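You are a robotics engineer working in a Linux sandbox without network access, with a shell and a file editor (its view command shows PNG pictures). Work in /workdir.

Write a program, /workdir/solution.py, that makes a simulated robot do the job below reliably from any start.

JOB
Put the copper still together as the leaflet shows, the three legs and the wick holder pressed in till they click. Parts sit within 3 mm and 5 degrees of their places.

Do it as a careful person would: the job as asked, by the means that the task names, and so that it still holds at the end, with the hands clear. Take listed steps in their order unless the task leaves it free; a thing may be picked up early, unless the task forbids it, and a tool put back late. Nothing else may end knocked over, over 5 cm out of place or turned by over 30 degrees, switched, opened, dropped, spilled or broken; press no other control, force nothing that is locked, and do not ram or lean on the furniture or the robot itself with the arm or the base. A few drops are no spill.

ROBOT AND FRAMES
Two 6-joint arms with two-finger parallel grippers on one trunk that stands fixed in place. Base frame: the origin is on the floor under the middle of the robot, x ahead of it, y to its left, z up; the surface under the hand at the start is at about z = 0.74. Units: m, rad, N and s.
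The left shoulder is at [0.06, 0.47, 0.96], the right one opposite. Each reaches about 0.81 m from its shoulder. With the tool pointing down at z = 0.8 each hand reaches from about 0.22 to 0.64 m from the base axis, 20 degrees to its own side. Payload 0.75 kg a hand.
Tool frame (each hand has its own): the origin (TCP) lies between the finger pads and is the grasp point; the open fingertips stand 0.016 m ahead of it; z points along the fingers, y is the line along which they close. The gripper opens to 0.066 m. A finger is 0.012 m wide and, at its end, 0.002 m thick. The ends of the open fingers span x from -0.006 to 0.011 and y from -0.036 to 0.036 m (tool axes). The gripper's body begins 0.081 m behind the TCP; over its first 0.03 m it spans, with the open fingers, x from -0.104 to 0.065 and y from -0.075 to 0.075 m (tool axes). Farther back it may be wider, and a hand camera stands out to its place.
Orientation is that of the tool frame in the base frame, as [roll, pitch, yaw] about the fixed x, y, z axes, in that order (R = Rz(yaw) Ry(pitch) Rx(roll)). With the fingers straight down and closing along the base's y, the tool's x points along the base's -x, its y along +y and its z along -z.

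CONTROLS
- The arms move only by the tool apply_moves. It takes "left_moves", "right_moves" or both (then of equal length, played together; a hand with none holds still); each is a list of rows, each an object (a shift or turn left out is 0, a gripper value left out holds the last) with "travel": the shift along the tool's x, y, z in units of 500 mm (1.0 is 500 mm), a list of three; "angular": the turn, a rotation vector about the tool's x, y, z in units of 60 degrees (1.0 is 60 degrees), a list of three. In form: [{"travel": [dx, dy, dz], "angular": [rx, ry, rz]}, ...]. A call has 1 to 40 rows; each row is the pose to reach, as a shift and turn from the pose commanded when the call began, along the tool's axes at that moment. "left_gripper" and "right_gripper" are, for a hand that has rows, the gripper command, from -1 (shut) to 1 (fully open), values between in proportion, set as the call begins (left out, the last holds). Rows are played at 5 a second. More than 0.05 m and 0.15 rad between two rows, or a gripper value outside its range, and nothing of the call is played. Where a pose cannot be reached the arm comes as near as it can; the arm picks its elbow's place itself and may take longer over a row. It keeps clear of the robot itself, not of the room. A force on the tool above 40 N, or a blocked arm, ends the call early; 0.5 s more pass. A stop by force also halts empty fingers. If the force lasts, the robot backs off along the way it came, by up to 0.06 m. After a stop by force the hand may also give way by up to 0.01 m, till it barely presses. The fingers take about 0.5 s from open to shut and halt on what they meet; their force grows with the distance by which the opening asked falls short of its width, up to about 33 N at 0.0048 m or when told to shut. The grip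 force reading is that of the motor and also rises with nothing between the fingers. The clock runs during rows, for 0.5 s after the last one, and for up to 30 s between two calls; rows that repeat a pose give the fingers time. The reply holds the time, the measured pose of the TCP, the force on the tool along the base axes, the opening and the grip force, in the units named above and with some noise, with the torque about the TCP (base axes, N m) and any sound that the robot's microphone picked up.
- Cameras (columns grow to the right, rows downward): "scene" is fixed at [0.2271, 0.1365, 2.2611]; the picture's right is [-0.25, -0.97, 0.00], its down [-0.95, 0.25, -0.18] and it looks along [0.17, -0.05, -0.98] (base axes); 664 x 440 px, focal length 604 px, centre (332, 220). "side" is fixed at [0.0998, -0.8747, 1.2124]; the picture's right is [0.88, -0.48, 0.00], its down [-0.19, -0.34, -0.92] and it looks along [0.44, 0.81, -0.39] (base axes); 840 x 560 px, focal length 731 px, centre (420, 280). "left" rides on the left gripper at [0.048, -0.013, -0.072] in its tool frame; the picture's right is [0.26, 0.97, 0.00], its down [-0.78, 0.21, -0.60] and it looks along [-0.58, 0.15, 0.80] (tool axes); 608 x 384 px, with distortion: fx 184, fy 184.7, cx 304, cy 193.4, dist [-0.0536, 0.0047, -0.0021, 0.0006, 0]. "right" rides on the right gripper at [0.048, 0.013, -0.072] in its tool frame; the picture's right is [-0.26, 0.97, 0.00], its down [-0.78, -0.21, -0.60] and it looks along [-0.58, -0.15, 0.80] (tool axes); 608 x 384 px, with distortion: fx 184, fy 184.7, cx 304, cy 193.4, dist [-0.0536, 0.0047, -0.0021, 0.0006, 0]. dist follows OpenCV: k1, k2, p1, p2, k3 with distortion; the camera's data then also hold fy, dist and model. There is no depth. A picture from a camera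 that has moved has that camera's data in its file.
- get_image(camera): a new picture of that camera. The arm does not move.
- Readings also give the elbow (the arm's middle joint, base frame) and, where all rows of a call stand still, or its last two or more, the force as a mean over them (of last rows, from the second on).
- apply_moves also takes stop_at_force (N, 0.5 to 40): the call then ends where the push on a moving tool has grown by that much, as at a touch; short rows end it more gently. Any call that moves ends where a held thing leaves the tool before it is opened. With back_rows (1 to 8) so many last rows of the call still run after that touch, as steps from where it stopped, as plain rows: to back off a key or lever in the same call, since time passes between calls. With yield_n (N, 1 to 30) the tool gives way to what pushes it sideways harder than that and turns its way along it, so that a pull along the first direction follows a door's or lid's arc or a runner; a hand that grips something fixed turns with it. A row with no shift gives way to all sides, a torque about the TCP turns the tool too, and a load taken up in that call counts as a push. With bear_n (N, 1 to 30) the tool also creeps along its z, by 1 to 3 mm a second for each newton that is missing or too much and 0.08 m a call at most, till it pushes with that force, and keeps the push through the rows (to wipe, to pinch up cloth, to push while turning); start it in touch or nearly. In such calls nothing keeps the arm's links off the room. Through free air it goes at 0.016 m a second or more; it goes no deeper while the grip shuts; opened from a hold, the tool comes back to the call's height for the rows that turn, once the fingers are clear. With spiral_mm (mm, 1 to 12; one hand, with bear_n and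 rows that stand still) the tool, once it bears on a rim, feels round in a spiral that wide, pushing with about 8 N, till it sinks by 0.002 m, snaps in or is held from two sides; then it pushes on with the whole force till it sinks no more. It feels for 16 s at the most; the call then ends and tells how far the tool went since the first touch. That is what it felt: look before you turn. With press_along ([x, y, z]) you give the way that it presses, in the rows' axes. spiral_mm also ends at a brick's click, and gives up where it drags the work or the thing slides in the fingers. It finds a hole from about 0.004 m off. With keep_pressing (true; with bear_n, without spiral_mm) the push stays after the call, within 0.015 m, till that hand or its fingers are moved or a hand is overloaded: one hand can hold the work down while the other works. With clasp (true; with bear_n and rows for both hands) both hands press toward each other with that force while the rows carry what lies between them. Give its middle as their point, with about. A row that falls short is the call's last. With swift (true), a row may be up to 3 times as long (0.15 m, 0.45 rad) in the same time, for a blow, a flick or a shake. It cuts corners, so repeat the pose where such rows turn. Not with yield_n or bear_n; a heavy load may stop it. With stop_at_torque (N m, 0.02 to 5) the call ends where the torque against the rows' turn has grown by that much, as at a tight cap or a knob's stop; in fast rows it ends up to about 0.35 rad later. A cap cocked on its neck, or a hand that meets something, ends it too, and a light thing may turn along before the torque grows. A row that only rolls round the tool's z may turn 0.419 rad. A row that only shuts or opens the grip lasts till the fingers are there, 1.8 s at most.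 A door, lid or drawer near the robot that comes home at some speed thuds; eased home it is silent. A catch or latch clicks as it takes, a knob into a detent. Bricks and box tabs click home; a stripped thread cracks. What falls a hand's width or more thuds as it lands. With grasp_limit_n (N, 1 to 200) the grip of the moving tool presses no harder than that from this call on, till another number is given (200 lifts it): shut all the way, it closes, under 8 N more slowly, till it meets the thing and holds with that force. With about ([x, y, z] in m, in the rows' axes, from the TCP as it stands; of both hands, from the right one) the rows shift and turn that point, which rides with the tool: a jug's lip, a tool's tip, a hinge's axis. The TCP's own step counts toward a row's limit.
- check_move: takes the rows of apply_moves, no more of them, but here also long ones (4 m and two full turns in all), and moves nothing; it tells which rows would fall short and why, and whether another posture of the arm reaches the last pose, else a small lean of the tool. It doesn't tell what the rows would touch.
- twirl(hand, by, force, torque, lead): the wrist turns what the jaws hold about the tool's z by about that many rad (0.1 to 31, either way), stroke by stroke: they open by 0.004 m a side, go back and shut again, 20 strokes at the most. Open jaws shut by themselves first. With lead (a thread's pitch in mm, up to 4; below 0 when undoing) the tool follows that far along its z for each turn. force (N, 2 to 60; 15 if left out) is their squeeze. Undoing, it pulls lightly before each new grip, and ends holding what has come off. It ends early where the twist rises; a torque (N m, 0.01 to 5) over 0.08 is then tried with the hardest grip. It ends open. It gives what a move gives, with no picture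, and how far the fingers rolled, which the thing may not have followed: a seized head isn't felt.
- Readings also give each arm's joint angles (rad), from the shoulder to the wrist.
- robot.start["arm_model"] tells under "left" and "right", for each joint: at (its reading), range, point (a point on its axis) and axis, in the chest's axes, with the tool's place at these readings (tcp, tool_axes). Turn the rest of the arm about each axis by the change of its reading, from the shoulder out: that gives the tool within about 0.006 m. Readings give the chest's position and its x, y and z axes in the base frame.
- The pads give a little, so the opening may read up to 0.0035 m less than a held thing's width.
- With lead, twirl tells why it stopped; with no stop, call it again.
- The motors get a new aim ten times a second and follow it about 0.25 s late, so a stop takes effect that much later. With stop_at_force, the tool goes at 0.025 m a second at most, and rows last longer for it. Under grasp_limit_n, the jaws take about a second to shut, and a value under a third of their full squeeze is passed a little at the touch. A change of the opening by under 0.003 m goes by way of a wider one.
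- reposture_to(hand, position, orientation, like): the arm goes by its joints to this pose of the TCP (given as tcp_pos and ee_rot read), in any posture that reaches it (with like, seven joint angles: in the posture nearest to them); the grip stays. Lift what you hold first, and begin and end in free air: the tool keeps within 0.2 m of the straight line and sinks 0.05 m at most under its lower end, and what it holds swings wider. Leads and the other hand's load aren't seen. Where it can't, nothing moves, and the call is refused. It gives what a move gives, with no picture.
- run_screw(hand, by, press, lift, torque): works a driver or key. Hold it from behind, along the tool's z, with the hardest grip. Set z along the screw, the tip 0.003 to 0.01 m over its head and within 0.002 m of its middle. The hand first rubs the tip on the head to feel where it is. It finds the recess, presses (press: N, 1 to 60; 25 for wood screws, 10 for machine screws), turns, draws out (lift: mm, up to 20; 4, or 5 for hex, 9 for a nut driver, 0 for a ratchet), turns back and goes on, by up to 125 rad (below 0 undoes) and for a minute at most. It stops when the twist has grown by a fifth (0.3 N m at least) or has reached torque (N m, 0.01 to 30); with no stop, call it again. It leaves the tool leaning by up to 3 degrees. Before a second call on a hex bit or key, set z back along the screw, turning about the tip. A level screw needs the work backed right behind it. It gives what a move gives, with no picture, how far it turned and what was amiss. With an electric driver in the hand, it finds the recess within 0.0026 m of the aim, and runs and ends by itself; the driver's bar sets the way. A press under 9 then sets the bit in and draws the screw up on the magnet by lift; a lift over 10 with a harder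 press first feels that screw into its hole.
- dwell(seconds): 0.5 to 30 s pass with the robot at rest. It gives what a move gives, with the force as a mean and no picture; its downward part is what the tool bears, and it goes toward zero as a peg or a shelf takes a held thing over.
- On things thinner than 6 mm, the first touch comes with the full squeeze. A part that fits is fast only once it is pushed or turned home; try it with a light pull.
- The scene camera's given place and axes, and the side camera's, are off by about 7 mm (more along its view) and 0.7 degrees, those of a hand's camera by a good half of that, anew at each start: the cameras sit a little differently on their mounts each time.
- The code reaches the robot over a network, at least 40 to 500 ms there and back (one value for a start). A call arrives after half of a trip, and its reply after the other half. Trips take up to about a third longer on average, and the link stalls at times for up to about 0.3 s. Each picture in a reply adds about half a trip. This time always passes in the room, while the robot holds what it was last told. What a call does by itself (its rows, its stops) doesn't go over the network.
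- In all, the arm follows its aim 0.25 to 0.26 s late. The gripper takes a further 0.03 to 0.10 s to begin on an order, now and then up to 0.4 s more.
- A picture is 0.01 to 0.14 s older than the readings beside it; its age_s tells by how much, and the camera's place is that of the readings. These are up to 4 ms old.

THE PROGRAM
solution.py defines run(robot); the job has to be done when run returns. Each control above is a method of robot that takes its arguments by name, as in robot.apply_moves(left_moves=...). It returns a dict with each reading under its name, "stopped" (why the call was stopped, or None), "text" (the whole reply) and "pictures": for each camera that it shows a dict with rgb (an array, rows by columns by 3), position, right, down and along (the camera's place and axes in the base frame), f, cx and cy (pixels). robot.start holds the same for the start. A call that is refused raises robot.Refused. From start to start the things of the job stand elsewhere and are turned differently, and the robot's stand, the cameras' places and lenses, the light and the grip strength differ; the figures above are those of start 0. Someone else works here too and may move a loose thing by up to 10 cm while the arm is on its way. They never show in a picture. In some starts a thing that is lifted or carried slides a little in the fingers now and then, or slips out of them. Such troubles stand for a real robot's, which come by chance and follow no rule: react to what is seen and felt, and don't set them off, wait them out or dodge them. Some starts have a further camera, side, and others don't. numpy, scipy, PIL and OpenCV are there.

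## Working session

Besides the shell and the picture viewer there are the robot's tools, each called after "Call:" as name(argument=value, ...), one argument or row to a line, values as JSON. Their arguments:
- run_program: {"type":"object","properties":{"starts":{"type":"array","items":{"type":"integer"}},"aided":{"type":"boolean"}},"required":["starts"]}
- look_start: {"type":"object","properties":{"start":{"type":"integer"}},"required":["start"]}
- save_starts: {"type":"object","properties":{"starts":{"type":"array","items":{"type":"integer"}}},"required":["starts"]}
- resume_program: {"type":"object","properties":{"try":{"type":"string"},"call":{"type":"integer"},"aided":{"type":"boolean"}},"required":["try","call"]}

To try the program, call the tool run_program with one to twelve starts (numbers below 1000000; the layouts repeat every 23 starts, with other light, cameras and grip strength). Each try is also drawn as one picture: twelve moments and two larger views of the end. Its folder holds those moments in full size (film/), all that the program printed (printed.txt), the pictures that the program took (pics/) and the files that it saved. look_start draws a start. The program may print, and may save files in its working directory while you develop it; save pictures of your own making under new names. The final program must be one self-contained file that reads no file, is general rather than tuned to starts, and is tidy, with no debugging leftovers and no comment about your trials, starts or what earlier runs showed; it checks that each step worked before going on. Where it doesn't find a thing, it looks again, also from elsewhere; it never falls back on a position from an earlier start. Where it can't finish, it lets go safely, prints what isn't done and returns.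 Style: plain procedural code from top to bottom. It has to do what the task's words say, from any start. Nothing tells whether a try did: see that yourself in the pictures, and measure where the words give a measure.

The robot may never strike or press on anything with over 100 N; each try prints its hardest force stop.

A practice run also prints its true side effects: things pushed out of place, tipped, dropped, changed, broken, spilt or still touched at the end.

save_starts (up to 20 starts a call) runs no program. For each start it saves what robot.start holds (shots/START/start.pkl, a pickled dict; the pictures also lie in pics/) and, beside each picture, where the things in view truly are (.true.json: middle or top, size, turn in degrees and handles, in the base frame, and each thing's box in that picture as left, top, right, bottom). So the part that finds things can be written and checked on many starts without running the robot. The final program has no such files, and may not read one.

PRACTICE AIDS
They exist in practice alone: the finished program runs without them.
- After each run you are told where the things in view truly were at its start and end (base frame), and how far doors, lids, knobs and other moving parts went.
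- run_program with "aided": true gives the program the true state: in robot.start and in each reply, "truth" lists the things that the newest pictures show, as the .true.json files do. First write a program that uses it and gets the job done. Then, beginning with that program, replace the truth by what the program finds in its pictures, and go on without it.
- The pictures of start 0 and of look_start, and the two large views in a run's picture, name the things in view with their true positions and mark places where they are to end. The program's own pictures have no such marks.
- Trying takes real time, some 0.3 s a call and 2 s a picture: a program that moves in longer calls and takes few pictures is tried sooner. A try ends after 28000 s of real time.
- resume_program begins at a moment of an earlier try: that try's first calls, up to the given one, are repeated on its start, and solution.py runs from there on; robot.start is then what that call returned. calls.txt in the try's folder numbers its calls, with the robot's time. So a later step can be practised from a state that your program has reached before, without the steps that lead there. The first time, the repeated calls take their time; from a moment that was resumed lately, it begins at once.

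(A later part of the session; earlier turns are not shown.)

```bash
cd /workdir; cat src/c_model.py src/d_fit.py
```

```text
# ---------------------------------------------------------------- the arm's geometry

HANDS = ('left', 'right')
SHOULDER = {'left': frame((0.06, 0.47, 0.96)), 'right': frame((0.06, -0.47, 0.96))}
UPPER_ARM, FOREARM, WRIST_TO_TCP = np.array([0.0595, 0, 0.3]), 0.3, 0.1998
LOWEST, HIGHEST = np.array([-2.9, -1.6, 0.5, -2.9, 0.2, -2.9]), np.array([2.9, 1.17, 2.9, 2.9, 2.12, 2.9])


def links(q):
    """Frames of the upper arm, forearm and tool, seen from the shoulder."""
    upper = about(2, q[..., 0]) @ about(1, q[..., 1])
    fore = upper @ frame(UPPER_ARM) @ about(1, q[..., 2])
    wrist = fore @ frame(Z * FOREARM) @ about(2, q[..., 3]) @ about(1, q[..., 4]) @ about(2, q[..., 5])
    return upper, fore, wrist @ frame(Z * WRIST_TO_TCP)


def joints_for(T):
    """Joint angles for tool poses seen from the shoulder, elbow up; not a number where out of reach."""
    wrist = T[..., :3, 3] - WRIST_TO_TCP * T[..., :3, 2]
    out, up, upper = np.hypot(wrist[..., 0], wrist[..., 1]), wrist[..., 2], np.linalg.norm(UPPER_ARM)
    crook = np.arctan2(UPPER_ARM[0], UPPER_ARM[2])
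    cosine = (out ** 2 + up ** 2 - upper ** 2 - FOREARM ** 2) / (2 * upper * FOREARM)
    bend = np.arccos(np.where(np.abs(cosine) < 1, cosine, np.nan))
    lift = np.arctan2(out, up) - np.arctan2(FOREARM * np.sin(bend), upper + FOREARM * np.cos(bend))
    M = about(1, -lift - bend) @ about(2, -heading(wrist)) @ T
    return np.stack([heading(wrist), lift - crook, bend + crook, np.arctan2(M[..., 1, 2], M[..., 0, 2]),
                     np.arccos(np.clip(M[..., 2, 2], -1, 1)), np.arctan2(M[..., 2, 1], -M[..., 2, 0])], -1)


def joint_twists(q):
    """The twist that each joint gives the tool, as columns, in the shoulder's frame."""
    upper, fore, tool = links(q)
    wrist = apply(fore, Z * FOREARM)
    axes = np.array([Z, upper[:3, 1], upper[:3, 1], fore[:3, 2], (fore @ about(2, q[3]))[:3, 1], tool[:3, 2]])
    return np.c_[cross(np.array([0 * Z, 0 * Z, fore[:3, 3], wrist, wrist, wrist]), axes), axes].T


# ---------------------------------------------------------------- what is believed
# Every thing, camera and arm has a pose in its parent's frame and six entries in one shared covariance.
# An arm is a chain: root, joints (with their offsets), flange, and the hand itself, whose pose is a passing error.

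POSE, PARENT, SLOT = {}, {}, {}
COV = np.zeros((6 * 38, 6 * 38))
JOINTS, OPENING = {}, {}


def enter(name, T, shifts, turns, parent=None):
    """Takes a thing into the model afresh, this uncertain (mm, degrees) along and about its own axes."""
    k = SLOT.setdefault(name, slice(6 * len(SLOT), 6 * len(SLOT) + 6))
    POSE[name], PARENT[name] = T, parent
    COV[k, :] = COV[:, k] = 0
    doubt(name, shifts, turns)


def doubt(name, shifts, turns):
    sigma = np.r_[np.ones(3) * shifts * MM, np.ones(3) * turns * DEG * [1, 1, name not in ROUND]]
    spreads = adjoint(frame(MIDDLE.get(name, 0))) * sigma
    COV[SLOT[name], SLOT[name]] += spreads @ spreads.T


def forget(name):
    POSE.pop(name, None)
    PARENT.pop(name, None)


def loosen(hand, way):
    """A hand's passing error fades, and a new one comes, as its joints go that far (rad)."""
    keep, k = np.exp(-way / 0.5), SLOT[hand]
    POSE[hand] = screw(keep * twist_of(POSE[hand]))
    COV[k, :] *= keep
    COV[:, k] *= keep
    doubt(hand, 0.4 * np.sqrt(1.02 - keep ** 2), 0.09 * np.sqrt(1.05 - keep ** 2))


def world(name, joints=None):
    if name is None:
        return EYE
    T = POSE[name]
    if T.ndim == 1:
        T = links((joints or JOINTS)[name.split()[0]] + T)[2]
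    return world(PARENT[name], joints) @ T


def centre(name):
    return apply(world(name), MIDDLE[name])


def basis(name, joints=None):
    """How the errors of the model move a thing: a twist in the world for each of them."""
    if name is None:
        return np.zeros((6, len(COV)))
    B = basis(PARENT[name], joints)
    if POSE[name].ndim == 1:
        B[:, SLOT[name]] = adjoint(world(PARENT[name])) @ joint_twists((joints or JOINTS)[name.split()[0]] + POSE[name])
    else:
        B[:, SLOT[name]] = adjoint(world(name, joints))
    return B


def correct(x):
    for name, T in POSE.items():
        POSE[name] = T + x[SLOT[name]] if T.ndim == 1 else T @ screw(x[SLOT[name]])


def hand_over(name, parent):
    """Lets a thing ride with another parent from now on."""
    T, F = world(name), np.eye(len(COV))
    F[SLOT[name]] = adjoint(inv(T)) @ (basis(name) - basis(parent))
    COV[:] = F @ COV @ F.T
    POSE[name], PARENT[name] = inv(world(parent)) @ T, parent


def rides_with(name, parent):
    return name is not None and (name == parent or rides_with(PARENT[name], parent))


def held(hand):
    return next((name for name in PARTS if PARENT.get(name) == hand), None)


def tool_at(hand, q):
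    return POSE[hand + ' root'] @ links(q + POSE[hand + ' joints'])[2] @ POSE[hand + ' flange'] @ POSE[hand]


def reach(hand, T):
    """The joint readings that truly put the tool at these poses."""
    return joints_for(inv(POSE[hand + ' root']) @ T @ inv(POSE[hand + ' flange'] @ POSE[hand])) - POSE[hand + ' joints']


def allowed(q):
    return np.all((q > LOWEST) & (q < HIGHEST), -1)


def other(hand):
    return HANDS[hand == 'left']


def things():
    return [name for name in POSE if name in SOLIDS]


def arm_bodies(hand, joints, opening):
    tool, (upper, fore, _) = world(hand, joints), POSE[hand + ' root'] @ np.array(links(joints[hand]))
    return {hand + ' finger': (FINGERS[1], tool @ frame(Y * opening / 2)), hand + ' thumb': (FINGERS[-1], tool @ frame(-Y * opening / 2)),
            hand + ' gripper': (GRIPPER, tool), hand + ' forearm': (LIMB, fore),
            hand + ' upper arm': (LIMB, upper @ frame(R=swing(Z, unit(UPPER_ARM))))}


def scenery(view):
    """All known bodies as they stood when a picture was taken."""
    bodies = {name: (SOLIDS[name], world(name, view['joints'])) for name in things()}
    for hand in HANDS:
        bodies.update(arm_bodies(hand, view['joints'], view['opening'][hand]))
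    return bodies


# ---------------------------------------------------------------- pictures

def camera_pose(picture):
    u, _, vt = np.linalg.svd(np.array([picture['right'], picture['down'], picture['along']], float).T)
    return frame(picture['position'], u @ vt)


def colour_bins(rgb):
    """The cell of each colour in a grid of two hues and brightness."""
    r, g, b = np.moveaxis(np.log(np.float32(rgb) + 12), -1, 0)
    cells = np.arcsinh(2.4 * (r - g)) / 0.12 + 8.5, np.arcsinh(2.1 * (g - b)) / 0.15 + 5.5, g / 0.3 - 7.8
    return np.ravel_multi_index([c.astype(np.int16) for c in cells], COLOUR_GRID, mode='clip').astype(np.int16)


def colour_shares(bins, blur, weights=None):
    counts = np.bincount(bins.ravel(), weights, np.prod(COLOUR_GRID)).reshape(COLOUR_GRID)
    return gaussian_filter(counts / (counts.sum() + 1e-9), blur).ravel()


COLOUR_GRID, FAINT = (28, 22, 12), 20
SHADES = np.array([colour_shares(colour_bins([list(bytes.fromhex(c)) for c in SWATCHES[stuff].split()]), 1) for stuff in SWATCHES])


def make_view(camera, picture):
    return dict(eye=camera + ' eye', joints=dict(JOINTS), opening=dict(OPENING), rgb=np.asarray(picture['rgb'], np.uint8),
                f=np.array([picture['f'], picture.get('fy', picture['f'])]), c=np.array([picture['cx'], picture['cy']]) - 0.5,
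                dist=np.array(picture.get('dist', np.zeros(5)), float), size=np.array(np.shape(picture['rgb'])[1::-1]))


def posed(view):
    """The view with its tones, and its camera where the model now has it."""
    if 'tones' not in view:
        mix = np.array([[1 / 3, 1 / 3, 1 / 3], [1.3, -1.3, 0], [0, 0.8, -0.8]])
        view['tones'] = cv2.GaussianBlur(cv2.transform(view['rgb'].astype(np.float32), mix), (0, 0), 0.6)
    return dict(view, T=world(view['eye'], view['joints']))


def project(view, P):
    P = apply(inv(view['T']), P)
    depth = np.maximum(P[..., 2], 1e-3)
    x, y = P[..., 0] / depth, P[..., 1] / depth
    k1, k2, p1, p2, k3 = view['dist']
    r = np.minimum(x * x + y * y, 9)
    grow = 1 + r * (k1 + r * (k2 + r * k3))
    return np.stack([x * grow + 2 * p1 * x * y + p2 * (r + 2 * x * x),
                     y * grow + p1 * (r + 2 * y * y) + 2 * p2 * x * y], -1) * view['f'] + view['c']


def inside(view, uv, margin=3):
    return np.all((uv > margin) & (uv < view['size'] - 1 - margin), axis=-1)


def sample(image, uv):
    uv, how = uv.astype(np.float32), cv2.INTER_LINEAR if image.ndim == 3 else cv2.INTER_NEAREST
    return cv2.remap(image, uv[..., 0], uv[..., 1], how, borderMode=cv2.BORDER_REPLICATE)


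def edges_of(body, eye, spacing):
    """A body's creases and outlines as seen from an eye: points, and the way across the edge at each."""
    solids, T = body
    points, tangents = [np.zeros((0, 3))], [np.zeros((0, 3))]
    for solid in solids:
        if solid['drawn']:
            S = T @ solid['place']
            p, t, _ = outline(solid, apply(inv(S), eye), spacing * max(np.linalg.norm(apply(T, solid['middle']) - eye), 0.06))
            points.append(apply(S, p))
            tangents.append(t @ S[:3, :3].T)
    P = np.vstack(points)
    side = cross(unit(P - eye), np.vstack(tangents))
    keep = np.linalg.norm(side, axis=1) > 0.25
    return P[keep], unit(side[keep])


def unhidden(bodies, eye, P, side, owner, pixel):
    """Which edge points an eye really sees, with pixels that wide (rad)."""
    ray, far = unit(P - eye), np.linalg.norm(P - eye, axis=1)
    rays = unit(np.vstack([ray - 0.8 * pixel * side, ray + 0.8 * pixel * side]))
    depth, _, which = (a.reshape(2, -1) for a in cast(bodies, eye, rays))
    slack = 0.3 * MM + far * pixel
    return (depth.max(0) > far - slack) & np.any(which == owner, 0) & ~np.any((which != owner) & (depth < far - 3 * slack), 0)


def edges_in(view, bodies, names, spacing):
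    """The edges of the named bodies that a view should show: points, pixels, normals in the picture and owners."""
    eye, pixel, order = view['T'][:3, 3], 1 / view['f'][0], list(bodies)
    found = [edges_of(bodies[name], eye, spacing * pixel) for name in names]
    owner = np.repeat([order.index(name) for name in names], [len(P) for P, _ in found])
    P, side = (np.vstack(a) for a in zip(*found))
    uv = project(view, P)
    keep = np.flatnonzero(inside(view, uv) & (unit(P - eye) @ view['T'][:3, 2] > 0.3))
    keep = keep[unhidden(bodies.values(), eye, P[keep], side[keep], owner[keep], pixel)]
    P, uv = P[keep], uv[keep]
    along = unit(project(view, P + 1e-4 * cross(side[keep], unit(P - eye))) - uv)
    return P, uv, along[:, ::-1] * [-1, 1], np.array(order)[owner[keep]]


def edge_peaks(view, uv, normal, width):
    """Across each edge sample, the places and strengths of the picture's edges."""
    step = 0.5 if width < 7 else 1.0
    offsets = np.arange(-width - 2 * step, width + 2.1 * step, step)
    normal = normal[:, None]
    line = uv[:, None] + offsets[:, None] * normal
    before, on, after = (sample(view['tones'], line + k * normal[..., ::-1] * [-1, 1]) for k in (-1.2, 0, 1.2))
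    mean = (before + on + after) / 3
    across = np.sum((mean[:, 2:] - mean[:, :-2]) ** 2, -1) / (2 * step) ** 2
    skew = np.sum((after - before)[:, 1:-1] ** 2, -1) / 2.4 ** 2
    g = np.sqrt(across)
    a, b, c = g[:, :-2], g[:, 1:-1], g[:, 2:]
    strength = np.where((b > a) & (b >= c), (across / (across + 6 * skew + FAINT))[:, 1:-1], 0)
    place = offsets[2:-2] + step * np.clip((c - a) / (2 * (2 * b - a - c) + 1e-6), -0.5, 0.5)
    best = np.argsort(-strength, 1)[:, :5]
    return np.take_along_axis(place, best, 1), np.take_along_axis(strength, best, 1)


def in_sight(view, bodies, name):
    """Whether a body may be in a view, and large enough there to be of use."""
    if name not in SOLIDS:
        return view['eye'].split()[0] == name.split()[0]
    to = apply(bodies[name][1], MIDDLE[name]) - view['T'][:3, 3]
    far = np.linalg.norm(to)
    half = np.arctan(np.linalg.norm(view['size'] / view['f']) / 2) + 0.1
    return SIZE[name] / far * view['f'][0] > 5 and angle(to, view['T'][:3, 2]) < half + np.arcsin(min(1, SIZE[name] / far))


def fit(views, names, widths=(6, 3), x=None):
    """Finds the errors of the model that lay the named bodies' edges on the edges in the pictures. Changes nothing."""
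    x = np.zeros(len(COV)) if x is None else x
    kept, result = dict(POSE), dict(x=0 * x, score=-np.inf, count={}, match={}, pairs=[])
    for width in widths:
        correct(x)
        pairs, rows, twists, peaks = [], [], [], []
        for view in map(posed, views):
            bodies = scenery(view)
            seen = [name for name in names if in_sight(view, bodies, name)]
            if not seen:
                continue
            P, uv, normal, owner = edges_in(view, bodies, seen, 2.5 if width < 7 else 4)
            if len(P) == 0:
                continue
            slope = np.stack([np.sum((project(view, P + 1e-5 * e) - uv) * normal, 1) for e in np.eye(3)], 1) * 1e5
            place, strength = edge_peaks(view, uv, normal, width)
            eye = basis(view['eye'], view['joints'])
            for name in np.unique(owner):
                k = owner == name
                pairs.append((str(name), view['eye'], int(k.sum())))
                rows.append(np.c_[slope[k], cross(P[k], slope[k])])
                twists.append(basis(name if name in SOLIDS else name.split()[0], view['joints']) - eye)
                peaks.append((place[k], strength[k]))
        POSE.update(kept)
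        if not pairs:
            return result
        counts = np.array([count for _, _, count in pairs])
        first, pair = np.cumsum(counts) - counts, np.repeat(np.arange(len(pairs)), counts)
        G, B = np.vstack(rows), np.vstack(twists)
        place, strength = (np.vstack(a) for a in zip(*peaks))
        S, before = B @ COV @ B.T, B @ x
        place = place + np.sum(G * before.reshape(-1, 6)[pair], 1)[:, None]
        # Neighbouring samples err together, so each body counts as only so many of them.
        worth = (1 / (4 + counts / 30))[pair]
        y = before
        for sigma in np.geomspace(width / 2.2, max(0.55, width / 6), 8):
            like = strength * np.exp(-0.5 * ((place - np.sum(G * y.reshape(-1, 6)[pair], 1)[:, None]) / sigma) ** 2)
            share = like / (like.sum(1, keepdims=True) + 0.15) * (worth / sigma ** 2)[:, None]
            H = block_diag(*np.add.reduceat(G[:, :, None] * (G * share.sum(1)[:, None])[:, None], first))
            g = np.add.reduceat(G * np.sum(share * place, 1)[:, None], first).ravel()
            pull = np.linalg.solve(np.eye(len(S)) + H @ S, g)
            y = y + 1.3 * (S @ pull - y)
        x = COV @ B.T @ pull
    hit = np.max(strength * np.exp(-0.5 * ((place - np.sum(G * (S @ pull).reshape(-1, 6)[pair], 1)[:, None]) / 0.8) ** 2), 1)
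    owner = np.array([name for name, _, _ in pairs])[pair]
    return dict(x=x, B=B, S=S, H=H, g=g, pairs=pairs, hits=np.add.reduceat(hit, first) / counts,
                count={str(name): int(np.sum(owner == name)) for name in np.unique(owner)},
                match={str(name): float(hit[owner == name].mean()) for name in np.unique(owner)},
                score=float(np.sum(worth * np.log((hit + 0.15) / 0.35)) - pull @ S @ pull / 2))


def best_fit(views, names, tries, widths):
    """The best of several fits, begun at errors drawn from the model's own uncertainty."""
    values, vectors = np.linalg.eigh(COV)
    draws = np.random.default_rng(0).normal(size=(tries, len(COV))) * np.sqrt(np.maximum(values, 0)) @ vectors.T
    draws[0] = 0
    return max((fit(views, names, widths, x) for x in draws), key=lambda result: result['score'])


def accept(result, least=0.25):
    """Takes a fit into the model, leaving out the bodies whose edges were not found."""
    if result['pairs']:
        use = np.repeat([hit > least and count > 7 for hit, (_, _, count) in zip(result['hits'], result['pairs'])], 6)
        H, gain = result['H'] * use, COV @ result['B'].T
        solve = np.linalg.inv(np.eye(len(H)) + H @ result['S'])
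        correct(gain @ solve @ (result['g'] * use))
        COV[:] -= gain @ solve @ H @ gain.T
        COV[:] = (COV + COV.T) / 2
    return result
```

```bash
cd /workdir; cat src/e_find.py
```

```text
# ---------------------------------------------------------------- searching pictures for a thing
# A picture is unrolled round the plumb line through its camera. A thing then looks the same all along a row,
# so one template for each row and attitude scores every place on the table.

BENCH = np.stack(np.meshgrid(np.arange(0.22, 0.86, 0.0035), np.arange(-0.68, 0.68, 0.0035)), -1).reshape(-1, 2)
DIRECTIONS, EDGE_POINTS, COLOUR_POINTS = 8, 48, 16
TEMPLATES = {}


def tinted(view):
    """Like posed, and with how each colour speaks for each material rather than for the bench."""
    shown = posed(view)
    if 'bins' not in view:
        bins, eye = colour_bins(cv2.GaussianBlur(view['rgb'], (0, 0), 0.6)), shown['T'][:3, 3]
        P = np.insert(BENCH[::13], 2, TABLE, 1)
        uv, rays = project(shown, P), unit(P - eye)
        ahead = rays @ shown['T'][:3, 2]
        free = np.isinf(cast([body for name, body in scenery(view).items() if name not in SOLIDS or name == 'leaflet'], eye, rays)[0])
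        area = (free & inside(shown, uv) & (ahead > 0.35)) * np.abs(rays[:, 2] / np.maximum(ahead, 0.35)) ** 3
        odds = np.zeros((NOTHING + 1, SHADES.shape[1]), np.float32)
        odds[:len(SHADES)] = np.clip(np.log((SHADES + 3e-5) / (colour_shares(sample(bins, uv[None]), 0.8, area) + 1e-4)) / 3, -0.7, 1)
        # Print is told by its many dark marks, so each colour has a second cell for where the picture is that busy.
        light = np.log(view['tones'][..., 0] + 12)
        busy = cv2.blur(np.float32(cv2.morphologyEx(light, cv2.MORPH_BLACKHAT, np.ones((7, 7))) > 0.15), (17, 17)) > 0.12
        view['bins'], view['odds'] = bins + np.int16(busy * odds.shape[1]), np.tile(odds, 2)
        view['odds'][PAPER] = np.r_[odds[PAPER] / 2 - 0.7, odds[PAPER] / 2 + 0.7]
    return posed(view)


def unroll(view):
    """A view's evidence for edges of each direction and for each material, by angle from the plumb line and bearing.
    Arms, leaflet and known parts are left out."""
    view = tinted(view)
    eye, step = view['T'][:3, 3], 1 / view['f'][0]
    widest = min(1.2, np.arctan((np.linalg.norm(BENCH - eye[:2], axis=1).max() + 0.1) / (eye[2] - TABLE)))
    rows, columns = 4 * int(widest / step / 4), 4 * int(np.pi / 2 * 0.75 * np.sin(widest) / step)
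    down, bearing = np.arange(-2, rows + 4, 4)[:, None, None] * step, np.arange(-2.5, columns + 4, 4) * 2 * np.pi / columns
    rays = np.sin(down) * level(bearing) - np.cos(down) * Z
    bodies = [body for name, body in scenery(view).items() if name not in FLOORS]
    hidden = np.isfinite(cast(bodies, eye, rays.reshape(-1, 3))[0]).reshape(rays.shape[:2]) | (rays @ view['T'][:3, 2] < 0.35)
    grid = cv2.resize(np.dstack([project(view, eye + rays), hidden]).astype(np.float32), None, fx=4, fy=4)[4:-4, 4:-4]
    shown = inside(view, grid[..., :2]) & (grid[..., 2] == 0)
    tones = sample(view['tones'], grid)
    a = cv2.Sobel(tones, -1, 0, 1, scale=1 / 8)
    b = cv2.Sobel(tones, -1, 1, 0) * np.float32(step * columns / 16 / np.pi / np.sin((np.arange(rows) + 0.5) * step))[:, None, None]
    aa, ab, bb = (np.einsum('ijk,ijk->ij', u, v) for u, v in ((a, a), (a, b), (b, b)))
    edges = []
    for turn in np.arange(DIRECTIONS) * np.pi / DIRECTIONS:
        c, s = np.float32([np.cos(turn), np.sin(turn)])
        across = c * c * aa + 2 * c * s * ab + s * s * bb
        edges.append(cv2.dilate(across / (across + 6 * (aa + bb - across) + 25), np.ones((3, 3))))
    clutter = 0.3 + 0.6 * cv2.blur(sum(edges) / DIRECTIONS, (15, 15))
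    bins, maps = sample(view['bins'], grid), np.zeros((2, DIRECTIONS + NOTHING + 1, rows + 1, columns), np.int8)
    for k in range(DIRECTIONS + len(SHADES)):
        layer = 60 * (np.log((edges[k] + 0.12) / clutter) if k < DIRECTIONS else view['odds'][k - DIRECTIONS][bins]) * shown
        maps[0, k, :-1], maps[1, k, :-1] = np.tile(layer[:, ::2], 2), np.tile(layer[:, 1::2], 2)
    return dict(eye=eye, step=step, columns=columns, shown=shown, maps=np.lib.stride_tricks.sliding_window_view(maps, columns // 2, 3))


def template(name, tilt, yaw, down, far):
    """Edge points and coloured points about a thing's middle, as seen from that angle off the plumb line along +x."""
    key = (name, round(tilt, 2), round(yaw, 2), round(down, 2), round(far, 2))
    if key not in TEMPLATES:
        body = SOLIDS[name], about(2, yaw) @ about(0, tilt) @ frame(-MIDDLE[name])
        eye = far * (np.cos(down) * Z - np.sin(down) * X)
        P, side = edges_of(body, eye, SIZE[name] / 14 / far)
        keep = np.flatnonzero(unhidden([body], eye, P, side, 0, 1.2 * MM / far))
        length = len(keep) * SIZE[name] / 14
        keep = keep[np.linspace(0, len(keep) - 1, EDGE_POINTS).astype(int)]
        k = np.arange(120) + 0.5
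        spots = SIZE[name] * np.sqrt(k / 120)[:, None] * level(k * 2.4) @ swing(Z, unit(eye)).T
        depth, stuff, _ = cast([body], eye, unit(spots - eye))
        hit = np.flatnonzero(np.isfinite(depth))
        hit = hit[np.linspace(0, 0.9 * (len(hit) - 1), COLOUR_POINTS).astype(int)]
        TEMPLATES[key] = np.vstack([P[keep], eye + unit(spots - eye)[hit] * depth[hit, None]]), side[keep], stuff[hit], length
    return TEMPLATES[key]


def add_scores(scores, name, sheet, tilt, places):
    """Adds one view's evidence for a thing with its middle at each place, for each of its turns about the upright."""
    step, columns, turns, to = sheet['step'], sheet['columns'], len(scores), places - sheet['eye']
    row = np.round(np.arctan2(np.hypot(to[:, 0], to[:, 1]), -to[:, 2]) / (2 * step)).astype(int)
    column = np.round(heading(to) / (4 * np.pi) * columns).astype(int) % (columns // 2)
    last = len(sheet['shown'])
    seen = np.flatnonzero((2 * row < last) & sheet['shown'][np.minimum(2 * row, last - 1), 2 * column])
    if len(seen) == 0:
        return
    rows, index = np.unique(row[seen], return_inverse=True)
    down = rows * 2 * step
    far = -np.mean(to[seen, 2]) / np.cos(down)
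    sights, sight = np.unique(np.c_[np.round(down / 0.17) * 0.17, 2 ** np.round(np.log2(far))], axis=0, return_inverse=True)
    middles = (far[:, None] * (np.sin(down)[:, None] * X - np.cos(down)[:, None] * Z))[:, None]
    ahead = np.round(heading(to[seen]) / (2 * np.pi) * turns).astype(int)
    for turn in range(turns):
        yaw = 2 * np.pi * turn / turns
        near = round(yaw / np.pi * 6) * np.pi / 6
        P, side, stuff, length = (np.array(a)[sight] for a in zip(*[template(name, tilt, near, *s) for s in sights]))
        R = rot(Z * (yaw - near))
        P, side = unit(P @ R.T + middles), side @ R.T
        round_way = level(heading(P[:, :EDGE_POINTS]) + np.pi / 2)
        across = np.arctan2(np.sum(side * round_way, 2), np.sum(side * cross(P[:, :EDGE_POINTS], round_way), 2))
        layer = np.c_[np.round(across / np.pi * DIRECTIONS).astype(int) % DIRECTIONS, DIRECTIONS + stuff]
        shift = np.round(heading(P) / (2 * np.pi) * columns).astype(int) % columns
        found = sheet['maps'][shift % 2, layer, np.minimum(np.arccos(-P[..., 2]) / step, last).astype(int), shift // 2]
        total = found[:, :EDGE_POINTS].sum(1, np.int16) + found[:, EDGE_POINTS:].sum(1, np.int16) * (EDGE_POINTS // COLOUR_POINTS)
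        count = length / far / step / 2.5
        scores[(turn + ahead) % turns, seen] += total[index, column[seen]] * (count / (4 + count / 30) / 60 / EDGE_POINTS)[index]


def ground(xy):
    """The height of the table, or of the tray or base that lies there."""
    height = np.full(np.shape(xy)[:-1], TABLE)
    for name in FLOORS:
        if name in POSE:
            corner, T = SOLIDS[name][0]['P'].max(0), world(name)
            height[np.all(np.abs((xy - T[:2, 3]) @ T[:2, :2]) < corner[:2], -1)] = TABLE + corner[2]
    return height


def rest_height(name, tilt):
    """How high a thing's middle is when it rests on a flat face with that tilt."""
    return -np.min((SKIN[name] - MIDDLE[name]) @ about(0, tilt)[2, :3])


def other_rests(name):
    """The tilts at which a part can lie: on those sides of its section's hull that are under its centre."""
    if name not in ROUND:
        return {'bracket': [np.pi], 'pipe': [np.pi / 2, -np.pi / 2]}.get(name, [])
    section = np.vstack([solid['P'] for solid in SOLIDS[name]])
    section = np.vstack([section, section * [-1, 1]])
    section = section[ConvexHull(section).vertices]
    sides = np.roll(section, -1, 0) - section
    along = np.sum(([0, SKIN[name][:, 2].mean()] - section) * unit(sides), 1)
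    under = (along > 0) & (along < np.linalg.norm(sides, axis=1)) & (np.linalg.norm(sides, axis=1) > 6 * MM)
    return [tilt for tilt in heading(sides[under]) % (2 * np.pi) if 0.5 < tilt < 3.2]


def proposals(name, sheets, tilt, spots, count):
    """The likeliest poses of a thing with that tilt, among some spots on the bench."""
    floor = np.full(len(spots), TABLE) if name not in PARTS else ground(spots)
    places = np.c_[spots, floor + (rest_height(name, tilt) if name in PARTS else MIDDLE[name][2])]
    swept = SIZE[name] * (np.sin(tilt) if name in ROUND else 1)
    turns = max(1, int(2 * np.pi * swept / (0.008 if name in PARTS else 0.011)))
    scores = np.zeros((turns, len(places)), np.float32)
    for sheet in sheets:
        add_scores(scores, name, sheet, tilt, places)
    if name == 'leaflet':
        scores[:turns // 2] = -np.inf  # it faces the robot
    best, found = scores.max(0), []
    for _ in range(count):
        k = best.argmax()
        yaw = 2 * np.pi * scores[:, k].argmax() / turns
        found.append((float(best[k]), frame(places[k]) @ about(2, yaw) @ about(0, tilt) @ frame(-MIDDLE[name])))
        best[np.linalg.norm(spots - spots[k], axis=1) < 0.02] = -np.inf
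    return found


def colour_evidence(views, name):
    """How far the colours in the views speak for a thing at its pose in the model."""
    total = 0.0
    for view in map(tinted, views):
        bodies, eye = scenery(view), view['T'][:3, 3]
        if in_sight(view, bodies, name):
            P = apply(bodies[name][1], SKIN[name][::max(1, len(SKIN[name]) // 80)] * 0.9 + MIDDLE[name] * 0.1)
            uv, rays = project(view, P), unit(P - eye)
            depth, stuff, _ = cast([bodies.pop(name)], eye, rays)
            beyond, behind, _ = cast(bodies.values(), eye, rays)
            seen = (depth < beyond) & inside(view, uv) & (rays @ view['T'][:3, 2] > 0.3)
            odds = view['odds'][:, sample(view['bins'], uv[None])[0]]
            gain = np.choose(stuff, odds) - np.maximum(np.choose(behind, odds), 0)
            count = 3 * seen.mean() * SIZE[name] / np.linalg.norm(P[0] - eye) * view['f'][0]
            total += gain[seen].sum() / max(1, seen.sum()) * count / (4 + count / 30)
    return total


def try_pose(name, T, views):
    """Fits a thing to the views from a guess. Gives the evidence for it, the share of its edges found and its pose."""
    enter(name, T, *((4, 8) if name in PARTS else ((5, 5, 0.2), (0.05, 0.05, 2))))
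    result = fit(views, [name], (7, 4, 3))
    POSE[name] = T = T @ screw(result['x'][SLOT[name]])
    evidence = result['score'] + colour_evidence(views, name)
    taken = any(np.linalg.norm(centre(part) - centre(name)) < 0.012 for part in things() if part in ROUND and part != name)
    forget(name)
    return evidence - 1000 * (taken and name in ROUND), result['match'].get(name, 0), T


def vacant(name, spots):
    """The spots where a thing could be without cutting into a known one."""
    if name.endswith('tray'):
        spots = spots[spots[:, 1] * (1 if name.startswith('left') else -1) > 0]
    for known in things() if name != 'leaflet' else ():
        P = apply(inv(world(known)), np.c_[spots, ground(spots) + 0.012])
        if name not in PARTS:
            if known not in PARTS:
                low, high = SKIN[known].min(0), SKIN[known].max(0)
                spots = spots[np.maximum(low - P, P - high)[:, :2].max(1) > (0.04 if name == 'base' else 0.09)]
        elif known in ROUND:
            girth = 0.02 if known in LEGS else 0.6 * (SIZE[known] + min(SIZE[name], 0.03))
            spots = spots[np.linalg.norm(P - MIDDLE[known], axis=1) > girth]
        elif known == 'leaflet':
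            spots = spots[(np.abs(P[:, 0]) > 0.22) | (P[:, 1] < 0)]
        elif known == 'base':
            spots = spots[distance(square(80, 48, 7.9, (0, 174), BRASS), P) > 0.012]
    return spots


def search(name, views, sheets, spots, thorough=False):
    """Looks for a thing among some spots, upright and in every way it can lean or lie. Gives trials of try_pose."""
    forget(name)
    spots, guesses = vacant(name, spots), []
    if len(spots):
        found = proposals(name, sheets, 0, spots, 4 if name in PARTS else 7)
        near = np.any([np.linalg.norm(spots - apply(T, MIDDLE[name])[:2], axis=1) < 0.02 for _, T in found], 0)
        tilts = [0.28] * (name in ROUND) + other_rests(name)
        for tilt in tilts:
            found += proposals(name, sheets, tilt, spots if thorough else spots[near], 3)
        found.sort(key=lambda proposal: -proposal[0])
        if thorough and name in ROUND:
            near = np.linalg.norm(spots - apply(found[0][1], MIDDLE[name])[:2], axis=1) < 0.02
            for tilt in np.arange(0.6, np.pi, 0.3):
                if np.abs(tilt - np.array(tilts)).min() > 0.15:
                    found += proposals(name, sheets, tilt, spots[near], 1)
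            found.sort(key=lambda proposal: -proposal[0])
        for score, T in found:
            rivals = sum(np.linalg.norm(apply(T, MIDDLE[name]) - apply(G, MIDDLE[name])) < 0.025 for G in guesses)
            likely = score > (0.3 if thorough else 0.55) * found[0][0] or len(guesses) < 2
            if likely and len(guesses) < (14 if thorough else 7) and (rivals < (5 if thorough else 2) or T[2, 2] > 0.999):
                guesses.append(T)
    return [try_pose(name, T, views) for T in guesses]


def ranked(trials):
    return sorted([*trials, (-np.inf, 0, None)], key=lambda trial: -trial[0])


def recognise(name, views, sheets, spots, guesses=(), thorough=False, enough=20):
    """Takes a thing into the model if the views show it, trying some guesses first. Gives the trials, best first."""
    trials = ranked(try_pose(name, T, views) for T in guesses)
    if trials[0][0] < 25 or trials[0][1] < 0.45:
        trials = ranked(trials + search(name, views, sheets, spots, thorough))
    evidence, match, T = trials[0]
    trace('recognise', name, round(max(evidence, -99)), round(match, 2))
    if evidence > enough and match > 0.33:
        enter(name, T, *((2, 3) if name in PARTS else ((3, 3, 0.2), (0.05, 0.05, 1))))
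        accept(fit(views, [name], (3,)))
    return trials
```

```bash
cd /workdir; cat src/f_plan.py
```

```text
# ---------------------------------------------------------------- room to move

CELL, CORNER, MARGINS = 0.002, np.array([-0.14, -0.9]), np.float32([2, 6, 10, 18, 34]) * np.float32(MM)
# The very tips are left off, so that they may come down on the table.
FINGER_SKIN = np.minimum(np.vstack([skin(FINGERS[1][:1], 0.006), skin(FINGERS[1][1:2], 0.012)]), [1, 1, 0.0143])
GRIPPER_SKIN, LIMB_SKIN, TRUNK_SKIN = skin(GRIPPER + HOUSING, 0.016), skin(LIMB, 0.03), skin(TRUNK, 0.004)
HOME = {'left': np.array([-0.5, -0.6, 2.05, 0, 1.4, 0]), 'right': np.array([0.5, -0.6, 2.05, 0, 1.4, 0])}


def hand_skin(opening, load=None):
    """Points on the gripper, and on what it holds, in the tool's frame."""
    finger = FINGER_SKIN + Y * opening / 2
    carried = [apply(POSE[load], skin(SOLIDS[load], 0.008))] if load else []
    return np.vstack([finger, finger * [1, -1, 1], GRIPPER_SKIN, *carried])


def arm_skin(hand, q, points):
    fore = POSE[hand + ' root'] @ links(q)[1]
    return np.concatenate([apply(tool_at(hand, q), points), apply(fore, LIMB_SKIN)], -2)


def cells(P):
    i, j = np.moveaxis(((P[..., :2] - CORNER) / CELL).astype(int), -1, 0)
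    return np.clip(i, 0, 599), np.clip(j, 0, 899)


def heights(without=(), arm=None, postures=(), opening=0.066):
    """Maps of how high everything stands, each widened by one of the margins. An arm may count too, in some postures."""
    top, disc = np.full((600, 900), TABLE, np.float32), cv2.getStructuringElement(cv2.MORPH_ELLIPSE, (5, 5))
    for q in postures:
        upper = POSE[arm + ' root'] @ links(q)[0] @ frame(R=swing(Z, unit(UPPER_ARM)))
        P = np.vstack([arm_skin(arm, q, hand_skin(opening, None if held(arm) in without else held(arm))), apply(upper, LIMB_SKIN)])
        np.maximum.at(top, cells(P), np.float32(P[:, 2] + 0.01))
    top = cv2.dilate(top, np.ones((15, 15)))
    standing = [name for name in things() if name not in without and PARENT[name] not in HANDS]
    P = np.vstack([TRUNK_SKIN] + [apply(world(name), SKIN[name]) for name in standing])
    np.maximum.at(top, cells(P), np.float32(P[:, 2]))
    maps = [cv2.dilate(top, np.ones((3, 3)))]
    for growth in np.diff(MARGINS):
        maps.append(cv2.dilate(maps[-1], disc, iterations=round(growth / 2 / CELL)))
    return cv2.merge(maps)


def clearance(maps, hand, q, points):
    """For each posture, how far the arm stays above or beside all that is in the maps."""
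    gaps = [np.zeros(0)]
    for k in range(0, len(q), 50):
        P = arm_skin(hand, q[k:k + 50], points)
        room = np.minimum(np.float32(P[..., 2:]) - maps[cells(P)], MARGINS)
        gaps.append(np.maximum.reduce(list(np.moveaxis(room, -1, 0))).min(1))
    return np.concatenate(gaps)


def strain(q):
    """How awkward postures are: twisted, stretched or near a limit."""
    tight = np.maximum(0, 1 - np.minimum(q - LOWEST, HIGHEST - q) / [0.3, 0.1, 0.4, 0.5, 0.3, 0.4])
    return np.where(allowed(q), (q[..., 3] / 1.6) ** 2 + (q[..., 5] / 2.2) ** 2 + 2 * np.sum(tight ** 2, -1), np.inf)


def stride(hand, q):
    """The length of each step between postures, with turns counted at 0.3 m."""
    T = tool_at(hand, q)
    turn = np.arccos(np.clip((np.sum(T[1:, :3, :3] * T[:-1, :3, :3], (1, 2)) - 1) / 2, -1, 1))
    return np.maximum(np.linalg.norm(np.diff(T[:, :3, 3], axis=0), axis=1), 0.3 * turn)


def raised(hand, q, rise):
    """A posture that much higher up, drawn in where the arm doesn't reach straight above."""
    T = frame(Z * rise) @ tool_at(hand, q)
    up = reach(hand, T)
    if allowed(up):
        return up
    return np.clip(q - np.eye(6)[1] * rise / np.linalg.norm((T - SHOULDER[hand])[:2, 3]), LOWEST, HIGHEST)


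def find_way(hand, goal):
    """Postures along a free way to a goal, spaced by the room there is; None if there is no such way."""
    maps = heights((), other(hand), [JOINTS[other(hand)]])
    start, points = JOINTS[hand], hand_skin(OPENING[hand], held(hand))
    if not np.isfinite(goal).all():
        return None
    cramped = min(0.002, clearance(heights(), hand, start[None], points)[0])
    ends = np.maximum(clearance(maps, hand, np.array([start, goal]), points), [cramped, 0.002])
    ways = []
    for first in (0, 0.04, 0.09, 0.16, 0.25):
        for last in (0, 0.04, 0.09, 0.16, 0.25):
            a, b = raised(hand, start, first), raised(hand, goal, last)
            drawn_in = np.r_[(a + b)[:1] / 2, HOME[hand][1:3], (a + b)[3:] / 2]
            for via in ([], [raised(hand, (a + b) / 2, 0.08)], [drawn_in], [np.r_[a[:1], drawn_in[1:]], np.r_[b[:1], drawn_in[1:]]]):
                corners = np.array([start, a, *via, b, goal])
                ways.append((np.abs(np.diff(corners, axis=0)) @ [0.5, 0.5, 0.4, 0.15, 0.2, 0.1], corners))
    best = 0.45, None
    for lengths, corners in sorted(ways, key=lambda way: way[0].sum()):
        leg, u = spread(np.ceil(lengths / 0.02 + 1e-6).astype(int))
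        q = np.vstack([start, corners[leg] + u[:, None] * np.diff(corners, axis=0)[leg], goal])
        T, gap = tool_at(hand, q)[:, :3, 3], clearance(maps, hand, q, points)
        need = np.min([end + 0.25 * np.linalg.norm(T - T[k], axis=1) for end, k in zip(ends, (0, -1))], 0)
        room = np.min(np.where(gap >= need - 0.001, 1, (gap + 0.006) / np.clip(need + 0.006, 0.006, 0.04)))
        if room > best[0]:
            best = room, (q, gap)
        if room > 0.99:
            break
    if best[1] is None:
        return None
    q, gap = best[1]
    rows = np.r_[0, np.cumsum(stride(hand, q) / np.clip(np.minimum(gap[1:], gap[:-1]) + 0.004, 0.012, 0.036) + 1e-6)]
    at_rows = rows[-1] * (1 - (1 - np.linspace(0, 1, int(rows[-1] * 1.15) + 3)[1:]) ** 1.15)
    return np.stack([np.interp(at_rows, rows, column) for column in q.T], 1)


# ---------------------------------------------------------------- where to look from

def lookouts(hand, point, fars, downs, maps):
    """Postures that show a point clear of the fingers: joints, camera places, how good each is."""
    far, down, bearing, roll = (a.ravel() for a in np.meshgrid(fars, np.radians(downs), np.arange(24) * 15 * DEG, [-0.7, 0, 0.7]))
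    T = frame(point) @ about(2, bearing) @ about(1, np.pi - down) @ about(2, roll)
    T[:, :3, 3] -= far[:, None] * T[:, :3, 2]
    q = reach(hand, T @ inv(frame(POSE[hand + ' eye'][:3, 3], rot(-16 * DEG * Y))))
    q, eyes = q[allowed(q)], T[allowed(q), :3, 3]
    gap = clearance(maps, hand, q, hand_skin(0.066, held(hand)))
    merit = 60 * gap - strain(q) - 0.3 * np.abs(q - JOINTS[hand]).max(1)
    return q[gap > 0.017], eyes[gap > 0.017], merit[gap > 0.017]


def visible(bodies, points, eyes):
    """The share of some points that each eye sees."""
    return np.mean([cast(bodies, p, unit(eyes - p))[0] > np.linalg.norm(eyes - p, axis=1) for p in points], 0)


# ---------------------------------------------------------------- how to hold a part

PINCH = np.array([3.0, 0, 9]) * MM
LEANS = np.r_[0, np.outer([10, 18, 25, 32, 40, 47, 55, 65, 78, 90, 105, 120, 135, 150, 165], [1, -1]).ravel(), 180]


def grips_at(site, width, turns=(0,), leans=LEANS, cost=0.0, short=0.0):
    """Tool poses that pinch a part across the z axis of a site, or that much short of it, each with the part's width
    there and a cost."""
    poses = [site @ about(2, turn * DEG) @ about(1, np.pi - lean * DEG) @ frame(-PINCH - short * MM * Z) for turn in turns for lean in leans]
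    return [(T, width * MM, cost + 2 * (T[2, 2] + 1)) for T in poses]


def ring_grips(leans, **more):
    return sum((grips_at(at(yaw=a) @ at(43.5, 0, 4), 21, (90, -90), leans, **more) for a in (0, 20, 40, 60, 80, 100)), [])


def pipe_grips(x, z, slope, **more):
    return grips_at(at(x, 0, z) @ about(1, (90 + slope) * DEG), 11.4, range(0, 360, 15), np.outer([50, 70, 90, 110, 130], [1, -1]).ravel(), **more)


def clear_of(name, grip):
    """Whether the fingers, opened a little, and the gripper's body stay off the part they are to hold."""
    P = apply(grip[0], hand_skin(min(0.066, grip[1] + 0.005)))
    P = P[np.linalg.norm(P - MIDDLE[name], axis=1) < SIZE[name] + 0.01]
    return all(distance(solid, apply(inv(solid['place']), P)).min() > 0.0005 for solid in SOLIDS[name] if solid['hides'])


GRIPS = {'burner': grips_at(at(z=19), 48),
         'wick holder': grips_at(at(z=14.5), 23.6) + grips_at(at(z=26.5), 6.8, cost=3),
         **{leg: grips_at(at(z=66), 16) + grips_at(at(z=62), 16, leans=LEANS[9:], cost=0.5, short=3) for leg in LEGS},
         'ring': ring_grips(LEANS[:13]) + ring_grips([0], cost=1, short=3.7) + ring_grips([12, -12], cost=1.5, short=4.9),
         'pot': grips_at(at(z=63), 56.8),
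         'grid': grips_at(at(z=23), 14) + grips_at(at(z=1), 50, leans=LEANS[13:], cost=3),
         'column': grips_at(at(z=33), 56.8),
         'onion head': grips_at(at(z=50), 19) + grips_at(at(z=48), 19, leans=LEANS[13:], cost=1, short=3),
         'bottle': grips_at(at(z=29), 36) + grips_at(at(z=57), 17.6, cost=0.3),
         'funnel': grips_at(at(z=34), 38),
         'bracket': grips_at(at(0, 52, 21), 21.8, (0, 180)) + grips_at(at(0, 52, 21), 21.8, (90, -90), cost=0.3),
         'cooling pot': grips_at(at(z=65), 57.4),
         'coil': grips_at(at(z=82), 19) + grips_at(at(z=35), 50, cost=3),
         'pipe': pipe_grips(-8, 47.6, 9.6) + pipe_grips(-42, 49.9, -3.6, cost=1) + pipe_grips(22, 42.5, 9.6, cost=1)
         + pipe_grips(-8, 47.6, 9.6, cost=1, short=3),
         'thermometer': grips_at(at(z=21), 30) + grips_at(at(z=18.5), 30, leans=LEANS[11:], cost=0.3)}
GRIPS = {name: [np.array(column) for column in zip(*[grip for grip in grips if clear_of(name, grip)])] for name, grips in GRIPS.items()}


def likenesses(name):
    """The turns about its own z that leave a part as it is."""
    count = 36 if name in ROUND else 3 if name == 'ring' else 1
    return about(2, np.arange(count) * 2 * np.pi / count)


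def way_out(T):
    """The way up from a grip that keeps a part between the fingers."""
    return unit(Z - T[..., 2:3, 1] * T[..., :3, 1])


def openings(width):
    """How far to open the fingers about a part, with room to spare and without."""
    return np.minimum(0.066, width + np.array([0.016, 0.008]))


def grip_merits(hand, T, width, maps, rise=0.05):
    """How good tool poses are for coming down to from that high; minus infinity where they won't do."""
    merit, above = np.full(len(T), -np.inf), T.copy()
    above[:, :3, 3] += rise * way_out(T)
    q, over = reach(hand, T), reach(hand, above)
    cost = np.maximum(strain(q), strain(over)) + 10 * (np.abs(q - over).max(1) > 0.8)
    wide, narrow = (hand_skin(opening) for opening in openings(width))
    k = np.flatnonzero(cost < 6)
    k = k[clearance(maps, hand, q[k], narrow) > 0.0019]
    gap = clearance(maps, hand, (q + over)[k] / 2, narrow)
    merit[k] = np.where(gap > 0.0019, -cost[k] - 0.01 / np.maximum(np.minimum(gap, clearance(maps, hand, q[k], wide)), 0.002), -np.inf)
    return merit


def grip_table(hand, name, pose, maps, rise=0.05, wanted=True):
    """For each grip of a part at a pose: how good it is at best, and the tool's pose in the part's frame for that."""
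    poses, widths, _ = GRIPS[name]
    G = likenesses(name) @ poses[:, None]
    T = pose @ G
    merit = np.full(G.shape[:2], -np.inf)
    for width in np.unique(widths):
        k = (T[..., 2, 2] < 0.1) & ((widths == width) & wanted)[:, None]
        if k.any():
            merit[k] = grip_merits(hand, T[k], width, maps, rise)
    return merit.max(1), G[np.arange(len(G)), merit.argmax(1)]


def resting_poses(name, maps, far_from=()):
    """Poses in which a part could be put by for a moment, on flat spots with room round them."""
    spots = BENCH[(np.abs(BENCH[:, 0] - 0.46) < 0.195 - SIZE[name] / 2) & (np.abs(BENCH[:, 1]) < 0.44)]
    room = np.max([cv2.distanceTransform(np.uint8(np.abs(maps[..., 0] - floor) < 0.003), cv2.DIST_L2, 5)
                   for floor in (TABLE, TABLE + 0.008)], 0) * CELL
    merit = np.minimum(room[cells(spots)] - SIZE[name], 0.03) - 0.07 * np.linalg.norm(spots - [0.36, 0], axis=1)
    for point in far_from:
        merit[np.linalg.norm(spots - point[:2], axis=1) < 0.19] = -np.inf
    for _ in range(12):
        spot = spots[merit.argmax()]
        merit[np.linalg.norm(spots - spot, axis=1) < 0.06] = -np.inf
        for tilt in [tilt for tilt in [0] * (name != 'pipe') + other_rests(name) if tilt < 2.5]:
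            for yaw in np.arange(1 if name in ROUND and tilt == 0 else 12) * 30 * DEG:
                pose = frame([*spot, ground(spot) + rest_height(name, tilt)]) @ about(2, yaw) @ about(0, tilt) @ frame(-MIDDLE[name])
                P = apply(pose, SKIN[name])
                low = P[:, 2] < P[:, 2].min() + 0.011
                if room[cells(P[low])].min() > 0.006 and np.all(P[~low, 2] > maps[cells(P[~low])][:, 2]):
                    yield pose


def grip_tables(name, maps):
    """For each hand, the tables for taking a part from where it is and for putting it on its seat."""
    return ({hand: grip_table(hand, name, squared(world(name)), maps, wanted=hand != PARENT[name]) for hand in HANDS},
            {hand: grip_table(hand, name, seat(name), maps, STEPS[name][2] * MM + 0.022)[0] - GRIPS[name][2] for hand in HANDS})


def best_plan(name, first, merits, pose):
    total, hand = max([(first[hand][0] + merits[hand], hand) for hand in HANDS], key=lambda pair: pair[0].max())
    return total.max(), dict(hand=hand, grip=first[hand][1][total.argmax()], width=GRIPS[name][1][total.argmax()], halfway=pose)


def plans_by_table(name, first, last, maps, far_from):
    """Plans to put a part by where a new grip takes it to its seat, or at least does better."""
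    for pose in resting_poses(name, maps, far_from):
        here = {hand: grip_table(hand, name, pose, maps, wanted=np.isfinite(np.maximum(first[hand][0], last[hand])))[0] for hand in HANDS}
        merit, plan = best_plan(name, first, {hand: here[hand] - GRIPS[name][2] / 2 for hand in HANDS}, pose)
        onward = max((here[hand] + last[hand]).max() for hand in HANDS)
        hope = -30 - 10 * angle(pose[:3, 2], Z) - 30 * np.linalg.norm(pose[:2, 3] - [0.36, 0])
        yield merit + max(onward, hope) - 3 - 3 * (name in TOTTERING and pose[2, 2] > 0.99), plan


def plans_by_hand(name, first, last, maps):
    """Plans to hold a part out for the other hand."""
    for hand in HANDS:
        for yaw in np.arange(12) * 30 * DEG:
            pose = frame([0.35, 0, 0.95]) @ about(2, yaw) @ frame(-MIDDLE[name])
            here, grips = grip_table(hand, name, pose, maps, wanted=np.isfinite(first[hand][0]))
            total = first[hand][0] + here - GRIPS[name][2]
            for k in [k for k in np.argsort(-total)[:12] if np.isfinite(total[k] + last[other(hand)].max())]:
                held_out = heights([name], hand, [reach(hand, pose @ grips[k])], GRIPS[name][1][k])
                onward = grip_table(other(hand), name, pose, held_out, wanted=np.isfinite(last[other(hand)]))[0] + last[other(hand)]
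                plan = dict(hand=hand, grip=first[hand][1][k], width=GRIPS[name][1][k], halfway=pose @ grips[k] @ inv(first[hand][1][k]))
                yield total[k] + onward.max() - 4, dict(plan, held_out=True)


def plan_carry(name, far_from=()):
    """How to take a part to its seat, or else halfway: to a pose from which a new grip does better, or far from
    some points. Gives the hand, its pose in the part's frame, the width there and that halfway pose, or None."""
    holder = PARENT[name] in HANDS and PARENT[name]
    maps = heights([name], holder, [JOINTS[holder]], OPENING[holder]) if holder else heights([name])
    first, last = grip_tables(name, maps)
    best = best_plan(name, first, last, None) if len(far_from) == 0 else (-np.inf, None)
    if best[0] < -9 and not holder and any(np.isfinite(first[hand][0]).any() for hand in HANDS):
        for choice in plans_by_table(name, first, last, maps, far_from):
            best = max(best, choice, key=lambda choice: choice[0])
            if best[0] > -8:
                break
        if best[0] < -15 and name not in ROUND and len(far_from) == 0:
            best = max([best, *plans_by_hand(name, first, last, maps)], key=lambda choice: choice[0])
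    trace('plan', name, best[1] and best[1]['hand'], best[0], best[1] and best[1]['halfway'] is not None and best[1]['halfway'][:3, 2:].T.ravel() * 100)
    return best[1] if np.isfinite(best[0]) else None


def in_the_way(name):
    """The fewest loose parts without which the hands would get at a part and at its seat."""
    def free(gone):
        first, last = grip_tables(name, heights([name, *gone]))
        return max(first[hand][0].max() for hand in HANDS) + max(last[hand].max() for hand in HANDS) > -np.inf

    gone = [part for part in PARTS if part != name and PARENT.get(part, 'lost') is None]
    if not free(gone):
        return []
    for part in sorted(gone, key=lambda part: (part not in HOLDERS, -np.linalg.norm(centre(part) - centre(name)))):
        if free(set(gone) - {part}):
            gone.remove(part)
    return gone


# ---------------------------------------------------------------- the leaflet's steps: what each part sits on, where, how deep

STEPS = {'burner': ('base', at(*POT_AXIS, 16.8), 5.4), 'wick holder': ('burner', at(z=30), 8),
         **{leg: ('base', at(*POT_AXIS + hole, 11), 11.2) for leg, hole in zip(LEGS, LEG_HOLES)},
         'ring': ('base', at(*POT_AXIS, 89.2), 9), 'pot': ('ring', at(z=-2.7), 7.7), 'grid': ('pot', at(z=54.4), 15.6),
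         'column': ('pot', at(z=60), 10), 'onion head': ('column', at(z=35.4), 10.6),
         'bottle': ('base', at(*COOLER_AXIS, 17), 5.2), 'funnel': ('bottle', at(z=46.5), 13.5),
         'bracket': ('base', at(*COOLER_AXIS, 140.6), 33.4), 'cooling pot': ('bracket', at(z=-36.3), 43.9),
         'coil': ('cooling pot', at(z=14.4), 63.6), 'pipe': ('coil', at(-72.5, 0, 78.5), 9.5),
         'thermometer': ('pipe', at(-72.5, 0, 56.1), 13.7)}
CLICKING, TOTTERING = ('wick holder', *LEGS), ('wick holder', 'funnel', 'cooling pot', 'thermometer', *LEGS)
FEET = {name: np.zeros((1, 3)) for name in PARTS}
FEET.update(ring=np.c_[LEG_HOLES, np.zeros(3)] * MM, bracket=np.array([[0, 52, 0], [0, 26, 0]]) * MM,
            pipe=np.array([[-72.5, 0, 27.7], [72.5, 0, 0]]) * MM)


def squared(T):
    """A pose set upright if it is nearly so."""
    return T if angle(T[:3, 2], Z) > 4 * DEG else frame(T[:3, 3], swing(T[:3, 2], Z) @ T[:3, :3])


def seat(name):
    """Where a part belongs, on its support as that stands now. The pipe spans from the onion head to the coil."""
    support, place, _ = STEPS[name]
    if name == 'pipe':
        head, coil = apply(world('onion head'), Z * 0.053), apply(world('coil'), Z * 0.088)
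        return frame([*(head + coil)[:2] / 2, apply(world('coil'), place[2, 3] * Z)[2]]) @ about(2, heading(coil - head))
    return squared(world(support) @ place)
```

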